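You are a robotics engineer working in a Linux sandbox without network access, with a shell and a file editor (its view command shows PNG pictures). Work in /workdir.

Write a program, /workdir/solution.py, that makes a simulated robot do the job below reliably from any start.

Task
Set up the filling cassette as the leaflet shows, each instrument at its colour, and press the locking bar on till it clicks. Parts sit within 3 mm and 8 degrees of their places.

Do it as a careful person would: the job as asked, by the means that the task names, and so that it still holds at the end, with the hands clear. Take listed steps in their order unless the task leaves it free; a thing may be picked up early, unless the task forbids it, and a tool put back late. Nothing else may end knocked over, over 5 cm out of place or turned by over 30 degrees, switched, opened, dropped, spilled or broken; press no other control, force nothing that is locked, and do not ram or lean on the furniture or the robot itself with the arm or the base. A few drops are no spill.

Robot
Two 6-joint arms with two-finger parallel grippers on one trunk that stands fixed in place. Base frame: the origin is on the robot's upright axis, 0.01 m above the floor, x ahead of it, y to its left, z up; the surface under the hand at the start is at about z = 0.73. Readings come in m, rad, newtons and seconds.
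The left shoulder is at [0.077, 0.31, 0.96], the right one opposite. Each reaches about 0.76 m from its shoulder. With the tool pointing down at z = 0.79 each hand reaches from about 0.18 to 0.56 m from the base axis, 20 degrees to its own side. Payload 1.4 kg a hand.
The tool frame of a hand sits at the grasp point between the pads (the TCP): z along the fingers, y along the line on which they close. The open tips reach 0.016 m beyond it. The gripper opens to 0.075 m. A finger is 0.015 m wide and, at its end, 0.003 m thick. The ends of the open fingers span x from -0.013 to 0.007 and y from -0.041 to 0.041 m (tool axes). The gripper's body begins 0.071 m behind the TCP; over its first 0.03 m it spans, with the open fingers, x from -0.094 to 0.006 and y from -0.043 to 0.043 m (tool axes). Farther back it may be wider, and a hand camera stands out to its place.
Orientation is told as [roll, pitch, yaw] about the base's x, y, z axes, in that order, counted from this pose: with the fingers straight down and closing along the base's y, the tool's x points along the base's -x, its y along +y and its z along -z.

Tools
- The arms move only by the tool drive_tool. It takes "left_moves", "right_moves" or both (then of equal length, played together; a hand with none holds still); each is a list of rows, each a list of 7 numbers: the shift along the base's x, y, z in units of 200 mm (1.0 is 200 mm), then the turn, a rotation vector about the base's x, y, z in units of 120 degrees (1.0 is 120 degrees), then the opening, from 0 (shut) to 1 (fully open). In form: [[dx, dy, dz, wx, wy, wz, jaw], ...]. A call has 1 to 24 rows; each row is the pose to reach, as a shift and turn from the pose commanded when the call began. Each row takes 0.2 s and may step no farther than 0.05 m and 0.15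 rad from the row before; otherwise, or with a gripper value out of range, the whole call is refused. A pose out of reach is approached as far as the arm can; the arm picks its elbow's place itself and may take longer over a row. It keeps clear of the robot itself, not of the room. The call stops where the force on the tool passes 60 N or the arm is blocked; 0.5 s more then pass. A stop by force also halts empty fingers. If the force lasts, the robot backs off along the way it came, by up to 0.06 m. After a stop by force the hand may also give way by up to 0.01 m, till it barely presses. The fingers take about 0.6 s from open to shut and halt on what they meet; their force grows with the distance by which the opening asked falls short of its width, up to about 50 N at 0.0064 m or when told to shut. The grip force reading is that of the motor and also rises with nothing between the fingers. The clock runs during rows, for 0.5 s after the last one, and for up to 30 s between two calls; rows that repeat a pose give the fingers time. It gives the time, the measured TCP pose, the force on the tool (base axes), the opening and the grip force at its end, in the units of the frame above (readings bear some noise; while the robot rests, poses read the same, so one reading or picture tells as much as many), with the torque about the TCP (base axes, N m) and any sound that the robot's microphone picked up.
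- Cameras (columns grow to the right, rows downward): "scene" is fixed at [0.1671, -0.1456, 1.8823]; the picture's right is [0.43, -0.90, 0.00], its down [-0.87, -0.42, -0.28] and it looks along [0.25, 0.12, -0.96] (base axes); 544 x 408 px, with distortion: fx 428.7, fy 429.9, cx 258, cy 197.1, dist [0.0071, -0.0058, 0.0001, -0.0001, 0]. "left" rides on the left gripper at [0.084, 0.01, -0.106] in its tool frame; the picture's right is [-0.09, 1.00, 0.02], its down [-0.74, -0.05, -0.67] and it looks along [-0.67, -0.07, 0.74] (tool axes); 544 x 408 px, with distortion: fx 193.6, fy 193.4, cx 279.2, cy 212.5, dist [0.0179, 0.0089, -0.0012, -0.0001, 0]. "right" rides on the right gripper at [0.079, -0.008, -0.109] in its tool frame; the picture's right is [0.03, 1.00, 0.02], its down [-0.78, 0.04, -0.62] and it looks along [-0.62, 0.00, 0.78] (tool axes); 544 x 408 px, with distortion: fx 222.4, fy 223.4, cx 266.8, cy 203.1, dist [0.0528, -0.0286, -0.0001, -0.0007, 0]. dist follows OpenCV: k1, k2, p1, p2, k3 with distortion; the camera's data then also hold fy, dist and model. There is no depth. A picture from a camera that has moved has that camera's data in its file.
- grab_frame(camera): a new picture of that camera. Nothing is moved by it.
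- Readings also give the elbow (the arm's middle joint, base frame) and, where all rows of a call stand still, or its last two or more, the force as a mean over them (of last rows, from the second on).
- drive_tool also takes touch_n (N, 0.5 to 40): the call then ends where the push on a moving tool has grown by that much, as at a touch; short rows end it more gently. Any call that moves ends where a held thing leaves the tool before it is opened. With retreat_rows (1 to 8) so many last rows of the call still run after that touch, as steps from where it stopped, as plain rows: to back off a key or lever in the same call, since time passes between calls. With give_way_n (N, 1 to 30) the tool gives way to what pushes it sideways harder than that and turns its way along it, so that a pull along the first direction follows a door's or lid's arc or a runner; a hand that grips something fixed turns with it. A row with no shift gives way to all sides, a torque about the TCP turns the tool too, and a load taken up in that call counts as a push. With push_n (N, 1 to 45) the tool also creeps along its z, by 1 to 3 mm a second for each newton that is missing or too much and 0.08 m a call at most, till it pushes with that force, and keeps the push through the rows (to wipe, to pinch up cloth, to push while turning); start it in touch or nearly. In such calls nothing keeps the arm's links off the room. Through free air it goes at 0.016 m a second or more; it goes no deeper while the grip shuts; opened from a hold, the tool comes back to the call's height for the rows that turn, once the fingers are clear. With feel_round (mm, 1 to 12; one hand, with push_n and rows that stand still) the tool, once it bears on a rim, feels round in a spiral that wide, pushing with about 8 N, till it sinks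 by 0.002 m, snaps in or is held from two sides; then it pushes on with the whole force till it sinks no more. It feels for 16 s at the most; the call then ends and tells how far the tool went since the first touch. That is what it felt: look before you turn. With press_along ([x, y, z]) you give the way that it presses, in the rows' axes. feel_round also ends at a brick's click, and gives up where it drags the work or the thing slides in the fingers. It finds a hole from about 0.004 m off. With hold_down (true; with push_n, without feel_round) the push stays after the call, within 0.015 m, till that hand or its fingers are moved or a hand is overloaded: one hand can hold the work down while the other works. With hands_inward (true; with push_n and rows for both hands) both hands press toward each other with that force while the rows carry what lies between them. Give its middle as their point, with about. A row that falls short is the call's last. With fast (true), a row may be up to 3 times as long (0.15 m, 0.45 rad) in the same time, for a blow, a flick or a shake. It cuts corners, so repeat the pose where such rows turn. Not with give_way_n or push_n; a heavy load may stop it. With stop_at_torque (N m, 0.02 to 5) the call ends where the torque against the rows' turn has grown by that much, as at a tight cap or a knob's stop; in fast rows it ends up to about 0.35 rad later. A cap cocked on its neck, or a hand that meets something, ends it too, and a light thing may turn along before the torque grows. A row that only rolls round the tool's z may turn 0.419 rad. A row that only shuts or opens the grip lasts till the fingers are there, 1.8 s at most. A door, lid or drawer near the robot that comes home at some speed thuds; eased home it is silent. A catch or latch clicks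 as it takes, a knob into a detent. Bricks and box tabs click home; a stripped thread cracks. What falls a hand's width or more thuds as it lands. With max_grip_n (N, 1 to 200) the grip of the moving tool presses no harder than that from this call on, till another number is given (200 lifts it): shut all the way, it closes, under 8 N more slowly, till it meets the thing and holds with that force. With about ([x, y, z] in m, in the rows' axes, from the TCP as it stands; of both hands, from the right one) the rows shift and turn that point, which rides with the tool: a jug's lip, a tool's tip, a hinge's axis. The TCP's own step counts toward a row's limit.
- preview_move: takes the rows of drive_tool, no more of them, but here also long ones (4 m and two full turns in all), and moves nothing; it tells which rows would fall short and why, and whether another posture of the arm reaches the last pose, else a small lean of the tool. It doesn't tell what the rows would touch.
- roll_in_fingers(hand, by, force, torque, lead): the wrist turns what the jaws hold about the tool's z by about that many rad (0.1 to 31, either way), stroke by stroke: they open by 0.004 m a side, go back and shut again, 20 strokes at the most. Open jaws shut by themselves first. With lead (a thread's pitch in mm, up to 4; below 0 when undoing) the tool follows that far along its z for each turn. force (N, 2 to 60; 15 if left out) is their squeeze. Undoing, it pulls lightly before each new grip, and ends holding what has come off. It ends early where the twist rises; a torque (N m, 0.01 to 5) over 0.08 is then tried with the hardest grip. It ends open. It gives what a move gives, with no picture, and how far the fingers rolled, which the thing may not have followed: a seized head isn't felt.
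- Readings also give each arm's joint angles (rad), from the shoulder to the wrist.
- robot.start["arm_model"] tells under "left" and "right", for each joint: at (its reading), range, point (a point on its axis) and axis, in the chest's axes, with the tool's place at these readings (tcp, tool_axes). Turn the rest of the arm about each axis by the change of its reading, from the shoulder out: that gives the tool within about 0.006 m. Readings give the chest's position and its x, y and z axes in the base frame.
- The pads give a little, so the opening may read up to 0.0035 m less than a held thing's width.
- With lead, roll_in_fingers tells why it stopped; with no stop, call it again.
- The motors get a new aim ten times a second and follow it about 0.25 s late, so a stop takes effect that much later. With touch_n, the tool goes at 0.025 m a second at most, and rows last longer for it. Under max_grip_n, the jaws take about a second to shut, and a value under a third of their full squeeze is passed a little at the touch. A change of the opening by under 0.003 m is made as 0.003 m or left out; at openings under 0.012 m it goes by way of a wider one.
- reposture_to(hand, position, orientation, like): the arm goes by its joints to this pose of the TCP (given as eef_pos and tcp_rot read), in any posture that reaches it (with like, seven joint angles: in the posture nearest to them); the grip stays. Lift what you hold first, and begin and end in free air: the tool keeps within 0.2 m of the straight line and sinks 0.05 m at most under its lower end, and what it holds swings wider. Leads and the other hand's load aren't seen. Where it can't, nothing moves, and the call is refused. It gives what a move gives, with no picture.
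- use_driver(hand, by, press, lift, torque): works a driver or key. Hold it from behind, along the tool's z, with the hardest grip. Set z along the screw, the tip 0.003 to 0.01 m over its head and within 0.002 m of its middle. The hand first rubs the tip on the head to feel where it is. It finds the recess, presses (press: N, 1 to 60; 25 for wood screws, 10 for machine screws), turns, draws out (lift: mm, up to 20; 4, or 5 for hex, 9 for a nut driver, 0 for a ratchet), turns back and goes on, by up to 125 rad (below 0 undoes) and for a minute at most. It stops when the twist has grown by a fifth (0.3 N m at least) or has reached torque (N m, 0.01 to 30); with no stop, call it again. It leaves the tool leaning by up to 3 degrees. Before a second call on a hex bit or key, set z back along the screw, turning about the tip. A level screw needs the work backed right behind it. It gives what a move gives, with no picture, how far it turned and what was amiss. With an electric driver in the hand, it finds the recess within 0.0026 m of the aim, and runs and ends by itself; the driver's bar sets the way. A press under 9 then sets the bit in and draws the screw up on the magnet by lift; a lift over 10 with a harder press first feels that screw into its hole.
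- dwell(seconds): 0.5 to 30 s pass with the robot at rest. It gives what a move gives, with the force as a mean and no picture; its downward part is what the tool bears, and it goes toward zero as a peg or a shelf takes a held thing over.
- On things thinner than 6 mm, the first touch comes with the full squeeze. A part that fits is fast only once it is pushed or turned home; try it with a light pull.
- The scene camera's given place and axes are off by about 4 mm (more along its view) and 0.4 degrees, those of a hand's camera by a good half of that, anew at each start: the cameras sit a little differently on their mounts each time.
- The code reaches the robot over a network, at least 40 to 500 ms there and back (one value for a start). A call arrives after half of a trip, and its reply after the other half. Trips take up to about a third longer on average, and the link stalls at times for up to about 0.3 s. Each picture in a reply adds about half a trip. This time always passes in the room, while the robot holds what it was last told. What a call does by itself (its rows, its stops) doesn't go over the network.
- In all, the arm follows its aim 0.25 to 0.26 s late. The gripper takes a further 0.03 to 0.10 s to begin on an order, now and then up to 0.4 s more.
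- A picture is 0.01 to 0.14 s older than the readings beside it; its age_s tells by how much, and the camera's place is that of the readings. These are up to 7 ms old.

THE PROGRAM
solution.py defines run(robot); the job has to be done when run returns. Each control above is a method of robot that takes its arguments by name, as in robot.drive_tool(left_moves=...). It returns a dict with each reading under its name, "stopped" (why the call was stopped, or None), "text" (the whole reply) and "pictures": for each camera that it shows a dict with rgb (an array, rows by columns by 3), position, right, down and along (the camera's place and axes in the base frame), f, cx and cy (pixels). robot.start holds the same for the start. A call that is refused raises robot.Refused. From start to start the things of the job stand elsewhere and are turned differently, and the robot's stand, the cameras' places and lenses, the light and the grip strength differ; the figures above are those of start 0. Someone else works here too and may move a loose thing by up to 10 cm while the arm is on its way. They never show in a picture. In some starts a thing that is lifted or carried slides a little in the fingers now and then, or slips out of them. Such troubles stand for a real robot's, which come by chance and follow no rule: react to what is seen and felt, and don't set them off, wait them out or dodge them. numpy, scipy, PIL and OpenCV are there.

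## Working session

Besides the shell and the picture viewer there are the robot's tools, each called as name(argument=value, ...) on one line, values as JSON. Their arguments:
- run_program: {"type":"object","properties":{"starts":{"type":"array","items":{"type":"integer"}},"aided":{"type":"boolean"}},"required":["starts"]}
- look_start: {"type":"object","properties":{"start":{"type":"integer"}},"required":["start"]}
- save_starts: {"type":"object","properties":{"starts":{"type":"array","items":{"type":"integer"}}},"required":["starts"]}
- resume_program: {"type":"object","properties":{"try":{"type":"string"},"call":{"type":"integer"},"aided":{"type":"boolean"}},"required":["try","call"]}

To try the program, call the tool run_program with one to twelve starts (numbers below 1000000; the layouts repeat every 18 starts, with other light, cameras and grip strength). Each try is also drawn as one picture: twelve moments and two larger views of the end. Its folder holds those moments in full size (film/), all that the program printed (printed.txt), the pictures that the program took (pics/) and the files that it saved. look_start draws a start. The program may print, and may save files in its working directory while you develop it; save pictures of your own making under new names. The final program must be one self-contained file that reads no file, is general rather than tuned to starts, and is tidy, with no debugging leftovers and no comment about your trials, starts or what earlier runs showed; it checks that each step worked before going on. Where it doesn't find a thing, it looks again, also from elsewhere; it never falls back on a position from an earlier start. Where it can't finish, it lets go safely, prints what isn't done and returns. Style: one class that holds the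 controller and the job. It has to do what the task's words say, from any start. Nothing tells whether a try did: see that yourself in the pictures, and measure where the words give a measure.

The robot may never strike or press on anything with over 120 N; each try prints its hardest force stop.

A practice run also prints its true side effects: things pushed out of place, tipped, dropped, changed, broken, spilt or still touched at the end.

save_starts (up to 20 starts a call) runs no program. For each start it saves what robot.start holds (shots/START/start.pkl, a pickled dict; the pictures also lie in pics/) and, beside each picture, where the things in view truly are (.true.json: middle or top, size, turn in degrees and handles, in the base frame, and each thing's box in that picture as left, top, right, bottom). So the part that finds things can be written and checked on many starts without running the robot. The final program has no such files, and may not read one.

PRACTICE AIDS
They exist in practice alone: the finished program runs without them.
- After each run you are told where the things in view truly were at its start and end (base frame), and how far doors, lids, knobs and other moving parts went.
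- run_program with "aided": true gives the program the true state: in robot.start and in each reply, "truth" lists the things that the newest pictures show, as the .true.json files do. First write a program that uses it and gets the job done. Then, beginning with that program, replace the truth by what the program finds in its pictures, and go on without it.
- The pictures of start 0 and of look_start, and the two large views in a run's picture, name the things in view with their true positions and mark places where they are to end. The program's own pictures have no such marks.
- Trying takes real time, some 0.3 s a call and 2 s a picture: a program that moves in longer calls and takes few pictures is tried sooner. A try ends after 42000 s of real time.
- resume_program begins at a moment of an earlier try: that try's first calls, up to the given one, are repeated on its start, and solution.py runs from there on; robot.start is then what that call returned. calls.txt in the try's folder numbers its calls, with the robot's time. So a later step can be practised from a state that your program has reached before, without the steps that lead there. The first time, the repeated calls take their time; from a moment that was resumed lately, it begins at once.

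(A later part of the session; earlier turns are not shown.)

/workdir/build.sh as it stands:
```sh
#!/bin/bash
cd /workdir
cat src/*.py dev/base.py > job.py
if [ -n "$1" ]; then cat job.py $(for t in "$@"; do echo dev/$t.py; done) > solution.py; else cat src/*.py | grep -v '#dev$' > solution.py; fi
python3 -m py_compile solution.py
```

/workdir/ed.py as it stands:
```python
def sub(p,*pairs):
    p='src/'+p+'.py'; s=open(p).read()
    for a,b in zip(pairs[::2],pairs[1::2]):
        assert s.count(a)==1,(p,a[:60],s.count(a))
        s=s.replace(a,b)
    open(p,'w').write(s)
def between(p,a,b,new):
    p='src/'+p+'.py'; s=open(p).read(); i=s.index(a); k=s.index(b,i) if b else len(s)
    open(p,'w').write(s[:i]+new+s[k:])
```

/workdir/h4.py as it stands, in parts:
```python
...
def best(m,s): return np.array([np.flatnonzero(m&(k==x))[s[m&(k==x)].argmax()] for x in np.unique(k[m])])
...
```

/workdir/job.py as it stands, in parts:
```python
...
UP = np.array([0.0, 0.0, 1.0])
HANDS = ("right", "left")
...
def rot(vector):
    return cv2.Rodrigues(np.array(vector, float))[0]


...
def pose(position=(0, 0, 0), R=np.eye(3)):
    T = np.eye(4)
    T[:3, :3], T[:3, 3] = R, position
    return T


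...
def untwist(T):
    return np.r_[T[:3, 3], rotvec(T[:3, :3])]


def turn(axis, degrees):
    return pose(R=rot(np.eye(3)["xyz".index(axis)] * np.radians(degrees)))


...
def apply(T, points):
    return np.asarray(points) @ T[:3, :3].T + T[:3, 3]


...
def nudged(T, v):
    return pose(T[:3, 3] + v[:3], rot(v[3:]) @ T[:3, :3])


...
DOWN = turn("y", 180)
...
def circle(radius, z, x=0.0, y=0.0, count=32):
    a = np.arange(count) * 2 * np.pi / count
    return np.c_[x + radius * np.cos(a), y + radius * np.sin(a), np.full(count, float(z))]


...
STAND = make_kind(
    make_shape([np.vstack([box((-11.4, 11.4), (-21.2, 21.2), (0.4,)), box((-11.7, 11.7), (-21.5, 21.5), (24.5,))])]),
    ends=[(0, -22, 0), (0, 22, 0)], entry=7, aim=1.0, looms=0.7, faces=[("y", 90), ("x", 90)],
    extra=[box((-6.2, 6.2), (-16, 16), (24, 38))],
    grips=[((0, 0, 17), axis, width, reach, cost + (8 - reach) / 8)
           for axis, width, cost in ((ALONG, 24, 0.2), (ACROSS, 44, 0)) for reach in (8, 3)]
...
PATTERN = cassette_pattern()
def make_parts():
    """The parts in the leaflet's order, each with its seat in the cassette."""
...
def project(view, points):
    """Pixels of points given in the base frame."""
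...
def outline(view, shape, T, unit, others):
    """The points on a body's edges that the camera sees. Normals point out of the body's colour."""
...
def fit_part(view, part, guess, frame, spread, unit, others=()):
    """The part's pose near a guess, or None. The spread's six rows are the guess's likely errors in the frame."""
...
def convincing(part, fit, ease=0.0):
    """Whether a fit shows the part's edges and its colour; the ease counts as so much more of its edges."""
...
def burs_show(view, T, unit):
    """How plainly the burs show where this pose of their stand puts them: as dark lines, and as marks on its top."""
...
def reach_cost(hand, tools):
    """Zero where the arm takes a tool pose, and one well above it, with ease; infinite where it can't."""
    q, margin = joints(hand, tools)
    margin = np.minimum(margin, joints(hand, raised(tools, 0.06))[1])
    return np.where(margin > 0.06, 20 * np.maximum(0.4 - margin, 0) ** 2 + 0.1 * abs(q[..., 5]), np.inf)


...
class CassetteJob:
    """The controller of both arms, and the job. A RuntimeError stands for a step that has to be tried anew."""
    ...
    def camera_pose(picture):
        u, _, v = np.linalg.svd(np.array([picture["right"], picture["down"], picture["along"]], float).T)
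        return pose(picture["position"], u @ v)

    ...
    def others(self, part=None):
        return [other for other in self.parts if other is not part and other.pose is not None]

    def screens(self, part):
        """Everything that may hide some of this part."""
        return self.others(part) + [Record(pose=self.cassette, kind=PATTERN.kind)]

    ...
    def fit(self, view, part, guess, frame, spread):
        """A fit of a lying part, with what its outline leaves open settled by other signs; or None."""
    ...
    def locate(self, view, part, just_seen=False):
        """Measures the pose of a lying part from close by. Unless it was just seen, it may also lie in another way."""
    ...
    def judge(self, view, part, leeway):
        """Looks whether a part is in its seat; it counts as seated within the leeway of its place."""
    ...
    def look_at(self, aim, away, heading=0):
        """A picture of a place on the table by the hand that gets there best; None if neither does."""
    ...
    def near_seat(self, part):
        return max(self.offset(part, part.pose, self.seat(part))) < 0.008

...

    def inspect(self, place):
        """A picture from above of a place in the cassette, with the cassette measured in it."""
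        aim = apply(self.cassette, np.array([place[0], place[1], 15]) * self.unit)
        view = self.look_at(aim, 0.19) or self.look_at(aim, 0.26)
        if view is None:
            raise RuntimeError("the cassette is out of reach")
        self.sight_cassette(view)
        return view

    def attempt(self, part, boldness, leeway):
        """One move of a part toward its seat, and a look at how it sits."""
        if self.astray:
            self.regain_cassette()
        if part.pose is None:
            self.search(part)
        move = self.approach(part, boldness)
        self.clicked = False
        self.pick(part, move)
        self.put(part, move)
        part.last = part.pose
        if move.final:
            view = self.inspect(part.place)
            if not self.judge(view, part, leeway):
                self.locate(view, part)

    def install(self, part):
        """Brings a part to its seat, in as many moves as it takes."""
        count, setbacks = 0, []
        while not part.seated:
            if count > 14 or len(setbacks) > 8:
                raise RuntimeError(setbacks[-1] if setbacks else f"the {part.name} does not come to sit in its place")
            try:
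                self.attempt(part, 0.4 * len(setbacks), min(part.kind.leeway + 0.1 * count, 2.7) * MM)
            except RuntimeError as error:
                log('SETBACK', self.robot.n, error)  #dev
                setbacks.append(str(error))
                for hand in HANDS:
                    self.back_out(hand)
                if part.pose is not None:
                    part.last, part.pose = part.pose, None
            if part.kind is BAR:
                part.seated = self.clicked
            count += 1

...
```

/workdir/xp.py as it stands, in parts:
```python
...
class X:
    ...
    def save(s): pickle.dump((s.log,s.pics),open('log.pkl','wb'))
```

View /workdir/v/s500010.png

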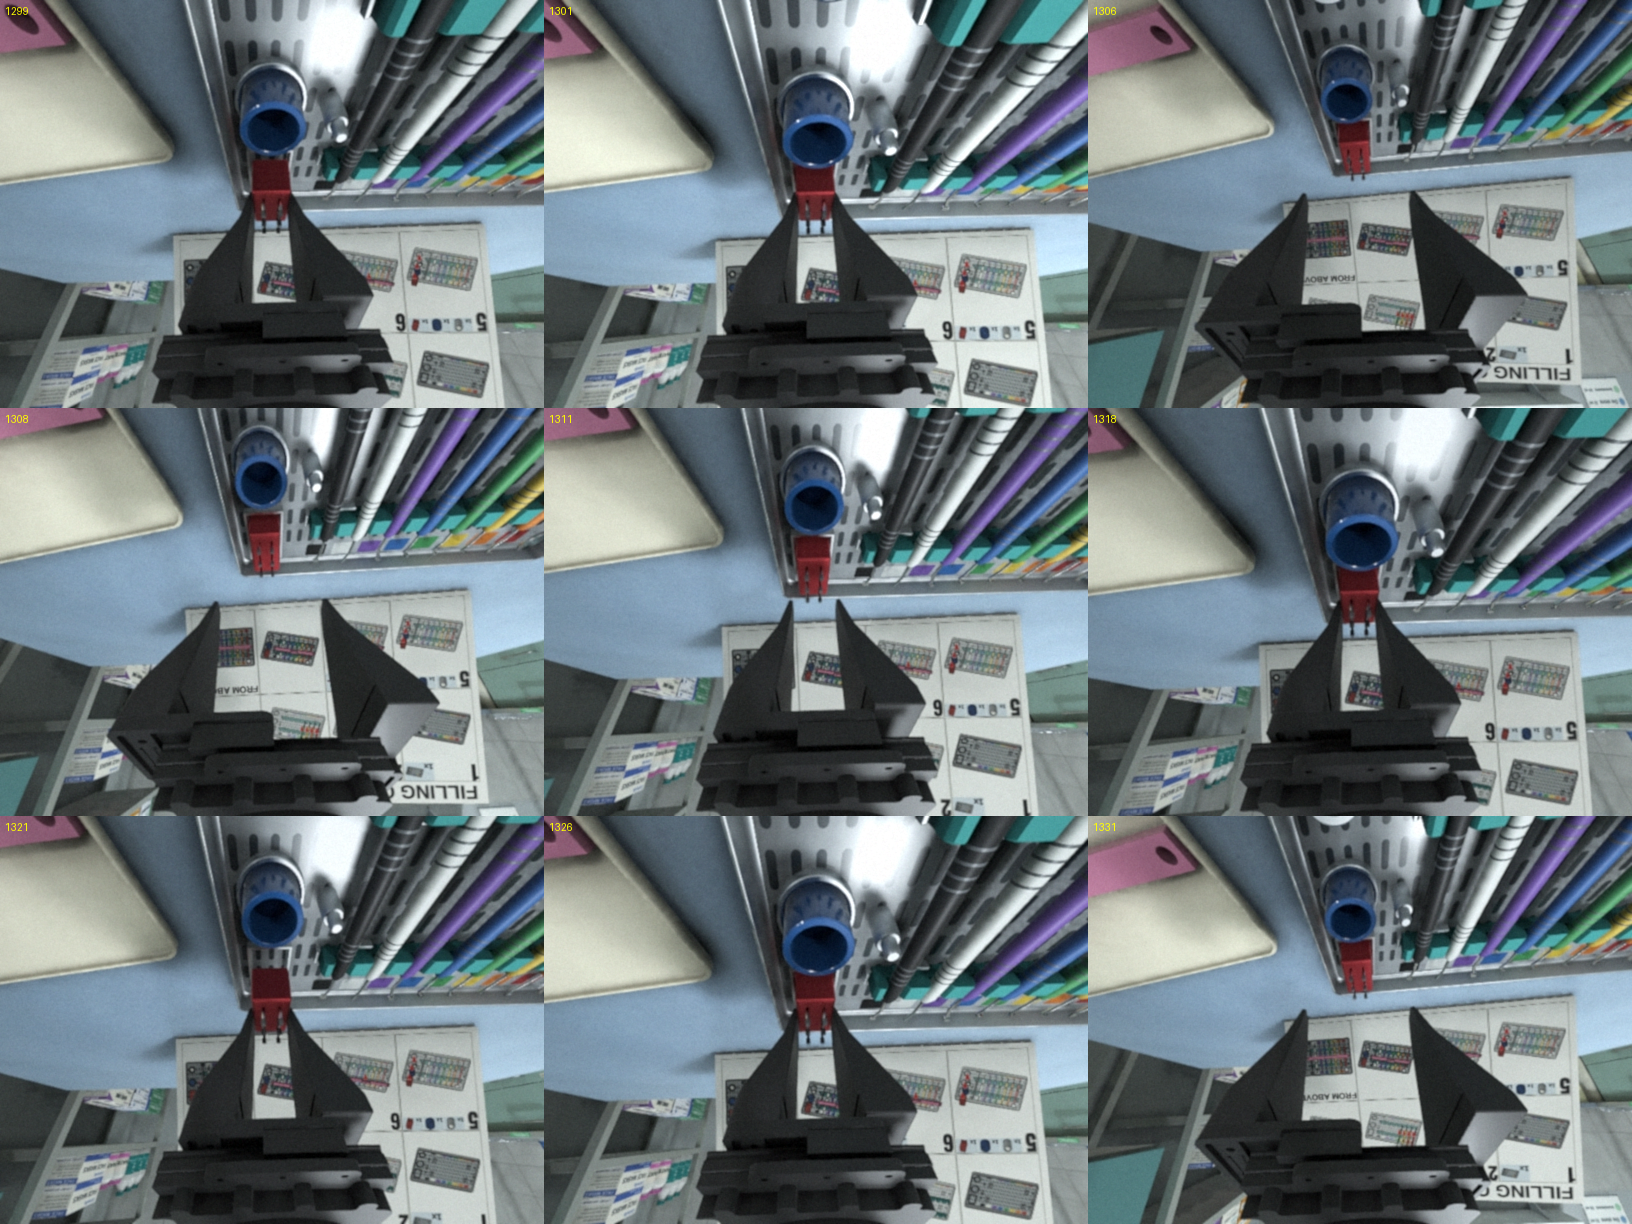

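```bash
cd /workdir && cat > j1.py <<'EOF'
import sys, json, glob, numpy as np, os
import importlib
S=importlib.import_module(os.environ.get('MOD','solution_v9')); globals().update({k:v for k,v in vars(S).items() if not k.startswith('__')})
from PIL import Image
np.set_printoptions(precision=1, suppress=True, linewidth=200)
d='runs/043_start500010/pics/'
def load(n):
    p=json.load(open(d+f'{n}_right.json')); rgb=np.array(Image.open(d+f'{n}_right.png').convert('RGB')).astype(np.float32)
    K=np.array([[p['f'],0,p['cx']],[0,p['fy'],p['cy']],[0,0,1]])
    cam=CassetteJob.camera_pose(p)
    v=Record(name='right',rgb=rgb*np.float32([1.05,0.995,0.96]),K=K,dist=np.array(p['dist'],float),camera=cam,free=np.ones(rgb.shape[:2],np.float32),maps={},n=n)
    v.free[190:]=0
    v.tool=cam@pose([0,0,.13])
    return v
j=CassetteJob.__new__(CassetteJob); j.unit=1.041e-3; j.parts=make_parts(); j.arms={}
for n in map(int,sys.argv[1:]):
    v=load(n); best=None
    rng=np.random.default_rng(1)
    # initial pose by PnP on hand-picked points of picture 1331
    import cv2
    obj=np.array([(117,-3,27.6),(85,0,29.6),(15,79,0),(-11,79,0),(-37,79,0),(-63,79,0),(117,-20.3,6.3)])*j.unit
    img=np.array([(1351,919),(1405,918),(1455,955),(1484,950),(1510,947),(1535,945),(1350,866)],float)-[1088,816]
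    ok,r,t=cv2.solvePnP(obj,img,v.K,v.dist,flags=cv2.SOLVEPNP_SQPNP)
    g=load(1331).camera@pose(t.ravel(),rot(r.ravel()))
    for k in range(12):
        G=g if k==0 else nudged(g if best is None or k<6 else best.pose,rng.normal(size=6)*([.003]*3+[.02]*3))
        j.cassette=G
        for p in j.parts[:-1]: p.pose=j.seat(p)
        f=fit_part(v,PATTERN,G,v.tool,np.diag([.004]*3+[.02]*3),j.unit,j.others())
        if f and (best is None or f.edge>best.edge): best=f
    j.cassette=best.pose; j.table=j.cassette[2,3]-.006
    for p in j.parts[:-1]: p.pose=j.seat(p)
    print(n,'cassette',best.edge,best.pose[:3,3]*1e3)
    for part in j.parts[11:13]:
        seat=j.seat(part)
        for rise in (.00005,.003):
            sp=np.diag([0.002, 0.0015, rise, 15 * rise, 15 * rise, 0.015])
            raw=fit_part(v,part,seat,seat,sp,j.unit,j.screens(part))
            f=j.fit(v,part,seat,seat,sp)
            if f: print('  ',part.name,untwist(inv(seat)@raw.pose)*1e3,untwist(inv(seat)@f.pose)*1e3,'sh %.2f e %.2f t %.2f f %.2f'%(f.share,f.edge,f.tint,f.fill),convincing(part,f))
            else: print('  ',part.name,None)
            if part.kind is STAND and raw:
                m=pose(UP*12.4*j.unit); print('     burs',[round(float(burs_show(v,raw.pose@m@turn('y',a)@inv(m),j.unit)),3) for a in (0,90,180,270)])
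                if rise<.001:
                    im=cv2.resize(v.rgb.clip(0,255).astype(np.uint8),None,fx=8,fy=8,interpolation=cv2.INTER_CUBIC)
                    for T,c in ((seat,(0,255,0)),(raw.pose,(255,255,0))):
                        for x,y in outline(v,part.kind.shape,T,j.unit,j.screens(part)).pixels: cv2.circle(im,(int(x*8+4),int(y*8+4)),2,c,-1)
                    x,y=(project(v,apply(seat,[0,0,.012]))*8).astype(int)
                    Image.fromarray(im[max(y-450,0):y+450,x-450:x+450]).save(f'v/j_{n}.png')
        print('   judge',j.judge(v,part,.0027),part.seated)
EOF
python3 j1.py 1331 1306 1308 1282
```

```text
1331 cassette 0.5767095407263314 [527.  -24.2 753.6]
   liner cup [-0.1 -0.1  0.  -0.  -0.   1.1] [-0.1 -0.1  0.  -0.  -0.   1.1] sh 0.82 e 0.56 t 0.25 f 0.88 True
   liner cup [  0.3  -0.4   0.3  -1.4 -12.4  -1.1] [  0.3  -0.4   0.3  -1.4 -12.4  -1.1] sh 0.81 e 0.56 t 0.27 f 0.88 True
   judge True True
   bur stand [ -0.3   0.3   0.   -0.    0.  -13.3] [ -0.3   0.3   0.   -0.    0.  -13.3] sh 0.80 e 0.47 t 0.62 f 0.72 True
     burs [0.162, 0.0, 0.0, 0.0]
   bur stand [-1.1 -0.6  3.3 54.  25.6 -6.6] [-1.1 -0.6  3.3 54.  25.6 -6.6] sh 0.82 e 0.66 t 0.42 f 0.69 True
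     burs [0.2, 0.0, 0.0, 0.0]
   judge False False
1306 cassette 0.5698637803919144 [526.7 -24.  753.4]
   liner cup [ 0.  -0.1  0.  -0.  -0.   0.9] [ 0.  -0.1  0.  -0.  -0.   0.9] sh 0.81 e 0.58 t 0.28 f 0.89 True
   liner cup [  0.2  -0.5   0.3  -4.1 -10.2   1.1] [  0.2  -0.5   0.3  -4.1 -10.2   1.1] sh 0.82 e 0.58 t 0.28 f 0.88 True
   judge True True
   bur stand [ -0.5   0.4   0.    0.    0.  -21.6] [ -0.5   0.4   0.    0.    0.  -21.6] sh 0.80 e 0.54 t 0.58 f 0.72 True
     burs [0.196, 0.0, 0.0, 0.0]
   bur stand [ -1.6  -0.3   3.4  61.7  35.6 -12.7] [ -1.6  -0.3   3.4  61.7  35.6 -12.7] sh 0.82 e 0.75 t 0.38 f 0.69 True
     burs [0.236, 0.0, 0.0, 0.0]
   judge False False
1308 cassette 0.5416534422588967 [527.7 -26.4 752.3]
   liner cup [-0.1 -0.1 -0.  -0.  -0.   1.4] [-0.1 -0.1 -0.  -0.  -0.   1.4] sh 0.82 e 0.65 t 0.23 f 0.84 True
   liner cup [  0.3  -0.5   0.  -14.1 -14.6  -0.3] [  0.3  -0.5   0.  -14.1 -14.6  -0.3] sh 0.80 e 0.71 t 0.23 f 0.84 True
   judge True True
   bur stand [-0.2  0.3  0.   0.   0.  -1.1] [-0.2  0.3  0.   0.   0.  -1.1] sh 0.82 e 0.63 t 0.63 f 0.80 True
     burs [0.274, 0.0, 0.012, 0.0]
   bur stand [-0.4  0.3  1.1 23.3 10.8 -1.9] [-0.4  0.3  1.1 23.3 10.8 -1.9] sh 0.82 e 0.70 t 0.61 f 0.80 True
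     burs [0.279, 0.0, 0.019, 0.0]
   judge True True
1282 cassette 0.5617184582819734 [527.  -24.  753.6]
   liner cup [ 0.  -0.2  0.  -0.  -0.   0.9] [ 0.  -0.2  0.  -0.  -0.   0.9] sh 0.81 e 0.56 t 0.27 f 0.89 True
   liner cup [ 0.  -0.9  0.7 -5.2 -3.5  1. ] [ 0.  -0.9  0.7 -5.2 -3.5  1. ] sh 0.82 e 0.57 t 0.26 f 0.88 True
   judge True True
   bur stand [ 0.4 -0.3  0.  -0.  -0.  -0.5] [ 0.4 -0.3  0.  -0.  -0.  -0.5] sh 0.80 e 0.42 t 0.67 f 0.72 True
     burs [0.221, 0.0, 0.0, 0.0]
   bur stand [ -0.5  -1.4   3.7  63.7   5.2 -14.2] [ -0.5  -1.4   3.7  63.7   5.2 -14.2] sh 0.83 e 0.53 t 0.44 f 0.69 True
     burs [0.132, 0.0, 0.0, 0.0]
   judge False False
```

View /workdir/v/j_1306.png

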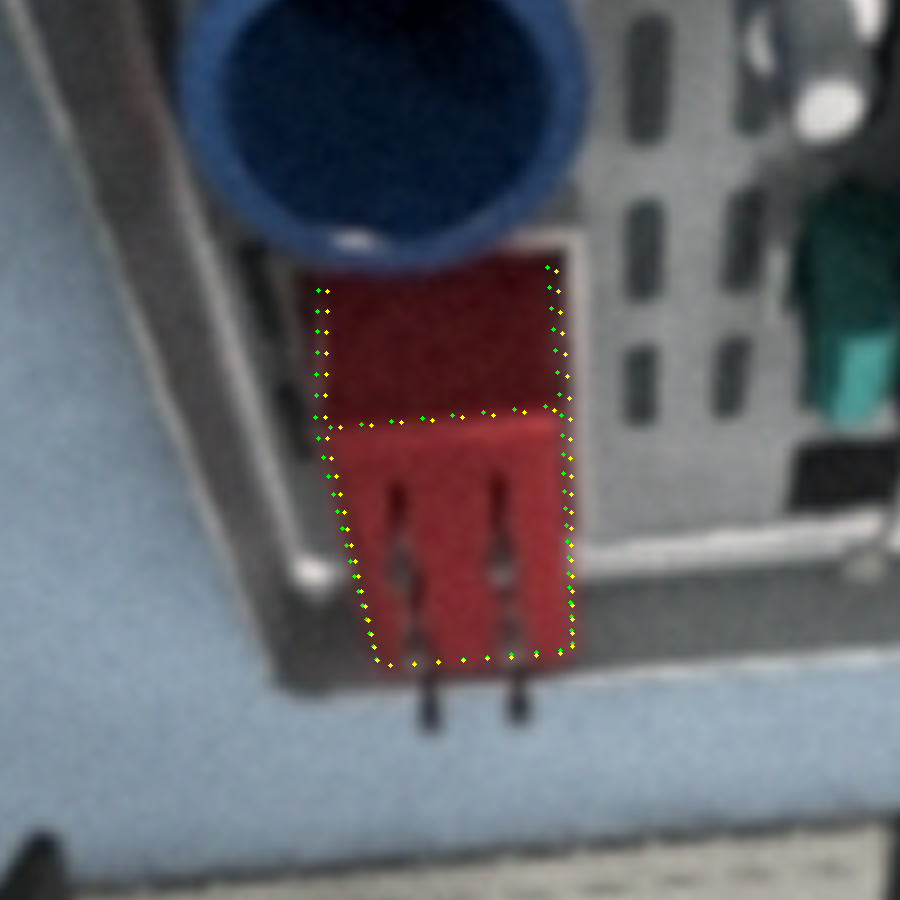

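```bash
cd /workdir && python3 - <<'EOF'
from ed import *
sub('3c_job',
'''    def inspect(self, place):
        """A picture from above of a place in the cassette, with the cassette measured in it."""
        aim = apply(self.cassette, np.array([place[0], place[1], 15]) * self.unit)
        view = self.look_at(aim, 0.19) or self.look_at(aim, 0.26)
''','''    def inspect(self, place, heading=0):
        """A picture from above of a place in the cassette, with the cassette measured in it."""
        aim = apply(self.cassette, np.array([place[0], place[1], 15]) * self.unit)
        view = self.look_at(aim, 0.19, heading) or self.look_at(aim, 0.26, heading)
''',
'''    def attempt(self, part, boldness, leeway):
''','''    def verify(self, part, leeway):
        """Looks how a part sits. Edges behind it can make it seem lifted, so two looks from the sides outvote one."""
        view = self.inspect(part.place)
        if self.judge(view, part, leeway):
            return
        self.locate(view, part)
        for heading in self.chance.normal([-45, 45], 12) if self.near_seat(part) else ():
            self.judge(self.inspect(part.place, heading), part, leeway)
            if not part.seated:
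                return

    def attempt(self, part, boldness, leeway):
''',
'''            view = self.inspect(part.place)
            if not self.judge(view, part, leeway):
                self.locate(view, part)
''','''            self.verify(part, leeway)
''',
'''0.4 * len(setbacks), min(''','''0.3 * len(setbacks) + 0.1 * count, min(''')
EOF
cat dev/full.py; ./build.sh full; awk 'length>120' src/*.py | grep -v '#dev$'
cat > j2.py <<'EOF'
import os; os.environ['OFFLINE']='1'
from job import *
# which viewpoints come out at far and near places
for aim in ([.6,-.14,.77],[.62,.03,.77],[.64,-.08,.77],[.33,-.24,.76],[.35,.12,.76],[.5,-.29,.76],[.305,-.11,.77]):
    aim=np.array(aim); out=[]
    for heading in (0,-45,45):
        poses,costs,tag=[],[],[]
        for yaw in range(-90,91,15):
            for pitch in range(-20,31,10):
                T=pose(aim)@turn('z',yaw)@turn('y',-pitch)@DOWN
                poses.append(T@pose(np.array([.33,0,-.94])*.19-[.08,0,-.11])); tag.append((yaw,pitch))
                costs.append(abs(pitch+5)/20+abs(yaw-heading)/60+100*(poses[-1][2,3]<aim[2]-.021+.08))
        c=np.array([costs+reach_cost(h,np.array(poses)) for h in HANDS]); c[1]+=.5
        s,i=np.unravel_index(c.argmin(),c.shape); out.append((HANDS[s],tag[i],round(float(c.min()),1)))
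    print(aim*1e3,out)
EOF
python3 j2.py
```

```text
import traceback
def run(robot):
    tap = Tap(robot); j = CassetteJob(tap); t = time.time(); shots = {}
    look = j.look
    def spy(camera):
        v = look(camera); w = copy.copy(v); w.maps = {}; w.rgb = tap.rec[-1][2]['pictures'][camera]['rgb']; w.free = np.packbits(v.free > .5)
        w.balance = j.balance.get(camera); w.truth = tap.truth; w.cassette = j.cassette; w.parts = [(p.pose, p.seated) for p in j.parts]
        a = j.arms.get(camera); w.held = None if not a or not a.held else (next(i for i, p in enumerate(j.parts) if p is a.held), a.hold); w.gap = a and j.gap(camera); w.command = a and a.command
        shots[v.n] = w; return v
    j.look = spy
    try: j.run()
    except Exception: log(traceback.format_exc()); print(traceback.format_exc()[-600:] if 'Enough' not in traceback.format_exc() else '')
    j.look('scene')
    print('real %.0f s, %d calls, %d pictures, not seated:' % (time.time() - t, tap.n, len(shots)), [p.name for p in j.parts if not p.seated])
    calls = [(n, k, {a: b for a, b in r.items() if a not in ('pictures', 'truth')}) for n, k, r in tap.rec]
    pickle.dump(dict(shots=shots, calls=calls, unit=j.unit, table=j.table, vacated=[T for _, T in j.vacated], arms={h: Record(**{**vars(a), 'held': None}) for h, a in j.arms.items()}), open('rec.pkl', 'wb'))
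[ 600. -140.  770.] [('right', (0, 30), 1.8), ('right', (-15, 30), 2.3), ('right', (45, 30), 1.8)]
[620.  30. 770.] [('right', (-90, -20), inf), ('right', (-90, -20), inf), ('right', (-90, -20), inf)]
[640. -80. 770.] [('right', (-90, -20), inf), ('right', (-90, -20), inf), ('right', (-90, -20), inf)]
[ 330. -240.  760.] [('right', (0, 0), 0.3), ('right', (-45, -10), 0.3), ('right', (45, 0), 0.3)]
[350. 120. 760.] [('left', (0, 0), 0.8), ('left', (-45, 0), 0.8), ('left', (45, -10), 0.9)]
[ 500. -290.  760.] [('right', (0, 10), 0.8), ('right', (-45, 10), 0.8), ('right', (45, 10), 0.8)]
[ 305. -110.  770.] [('right', (0, 0), 0.3), ('right', (-45, -10), 0.4), ('right', (45, 0), 0.3)]
```

```bash
cd /workdir && diff -r src src_v9; ./build.sh full && grep -c "def verify" solution.py
```

```text
diff -r src/3c_job.py src_v9/3c_job.py
283c283
<     def inspect(self, place, heading=0):
---
>     def inspect(self, place):
286c286
<         view = self.look_at(aim, 0.19, heading) or self.look_at(aim, 0.26, heading)
---
>         view = self.look_at(aim, 0.19) or self.look_at(aim, 0.26)
292,302d291
<     def verify(self, part, leeway):
<         """Looks how a part sits. Edges behind it can make it seem lifted, so two looks from the sides outvote one."""
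<         view = self.inspect(part.place)
<         if self.judge(view, part, leeway):
<             return
<         self.locate(view, part)
<         for heading in self.chance.normal([-45, 45], 12) if self.near_seat(part) else ():
<             self.judge(self.inspect(part.place, heading), part, leeway)
<             if not part.seated:
<                 return
< 
315c304,306
<             self.verify(part, leeway)
---
>             view = self.inspect(part.place)
>             if not self.judge(view, part, leeway):
>                 self.locate(view, part)
324c315
<                 self.attempt(part, 0.3 * len(setbacks) + 0.1 * count, min(part.kind.leeway + 0.1 * count, 2.7) * MM)
---
>                 self.attempt(part, 0.4 * len(setbacks), min(part.kind.leeway + 0.1 * count, 2.7) * MM)
1
```

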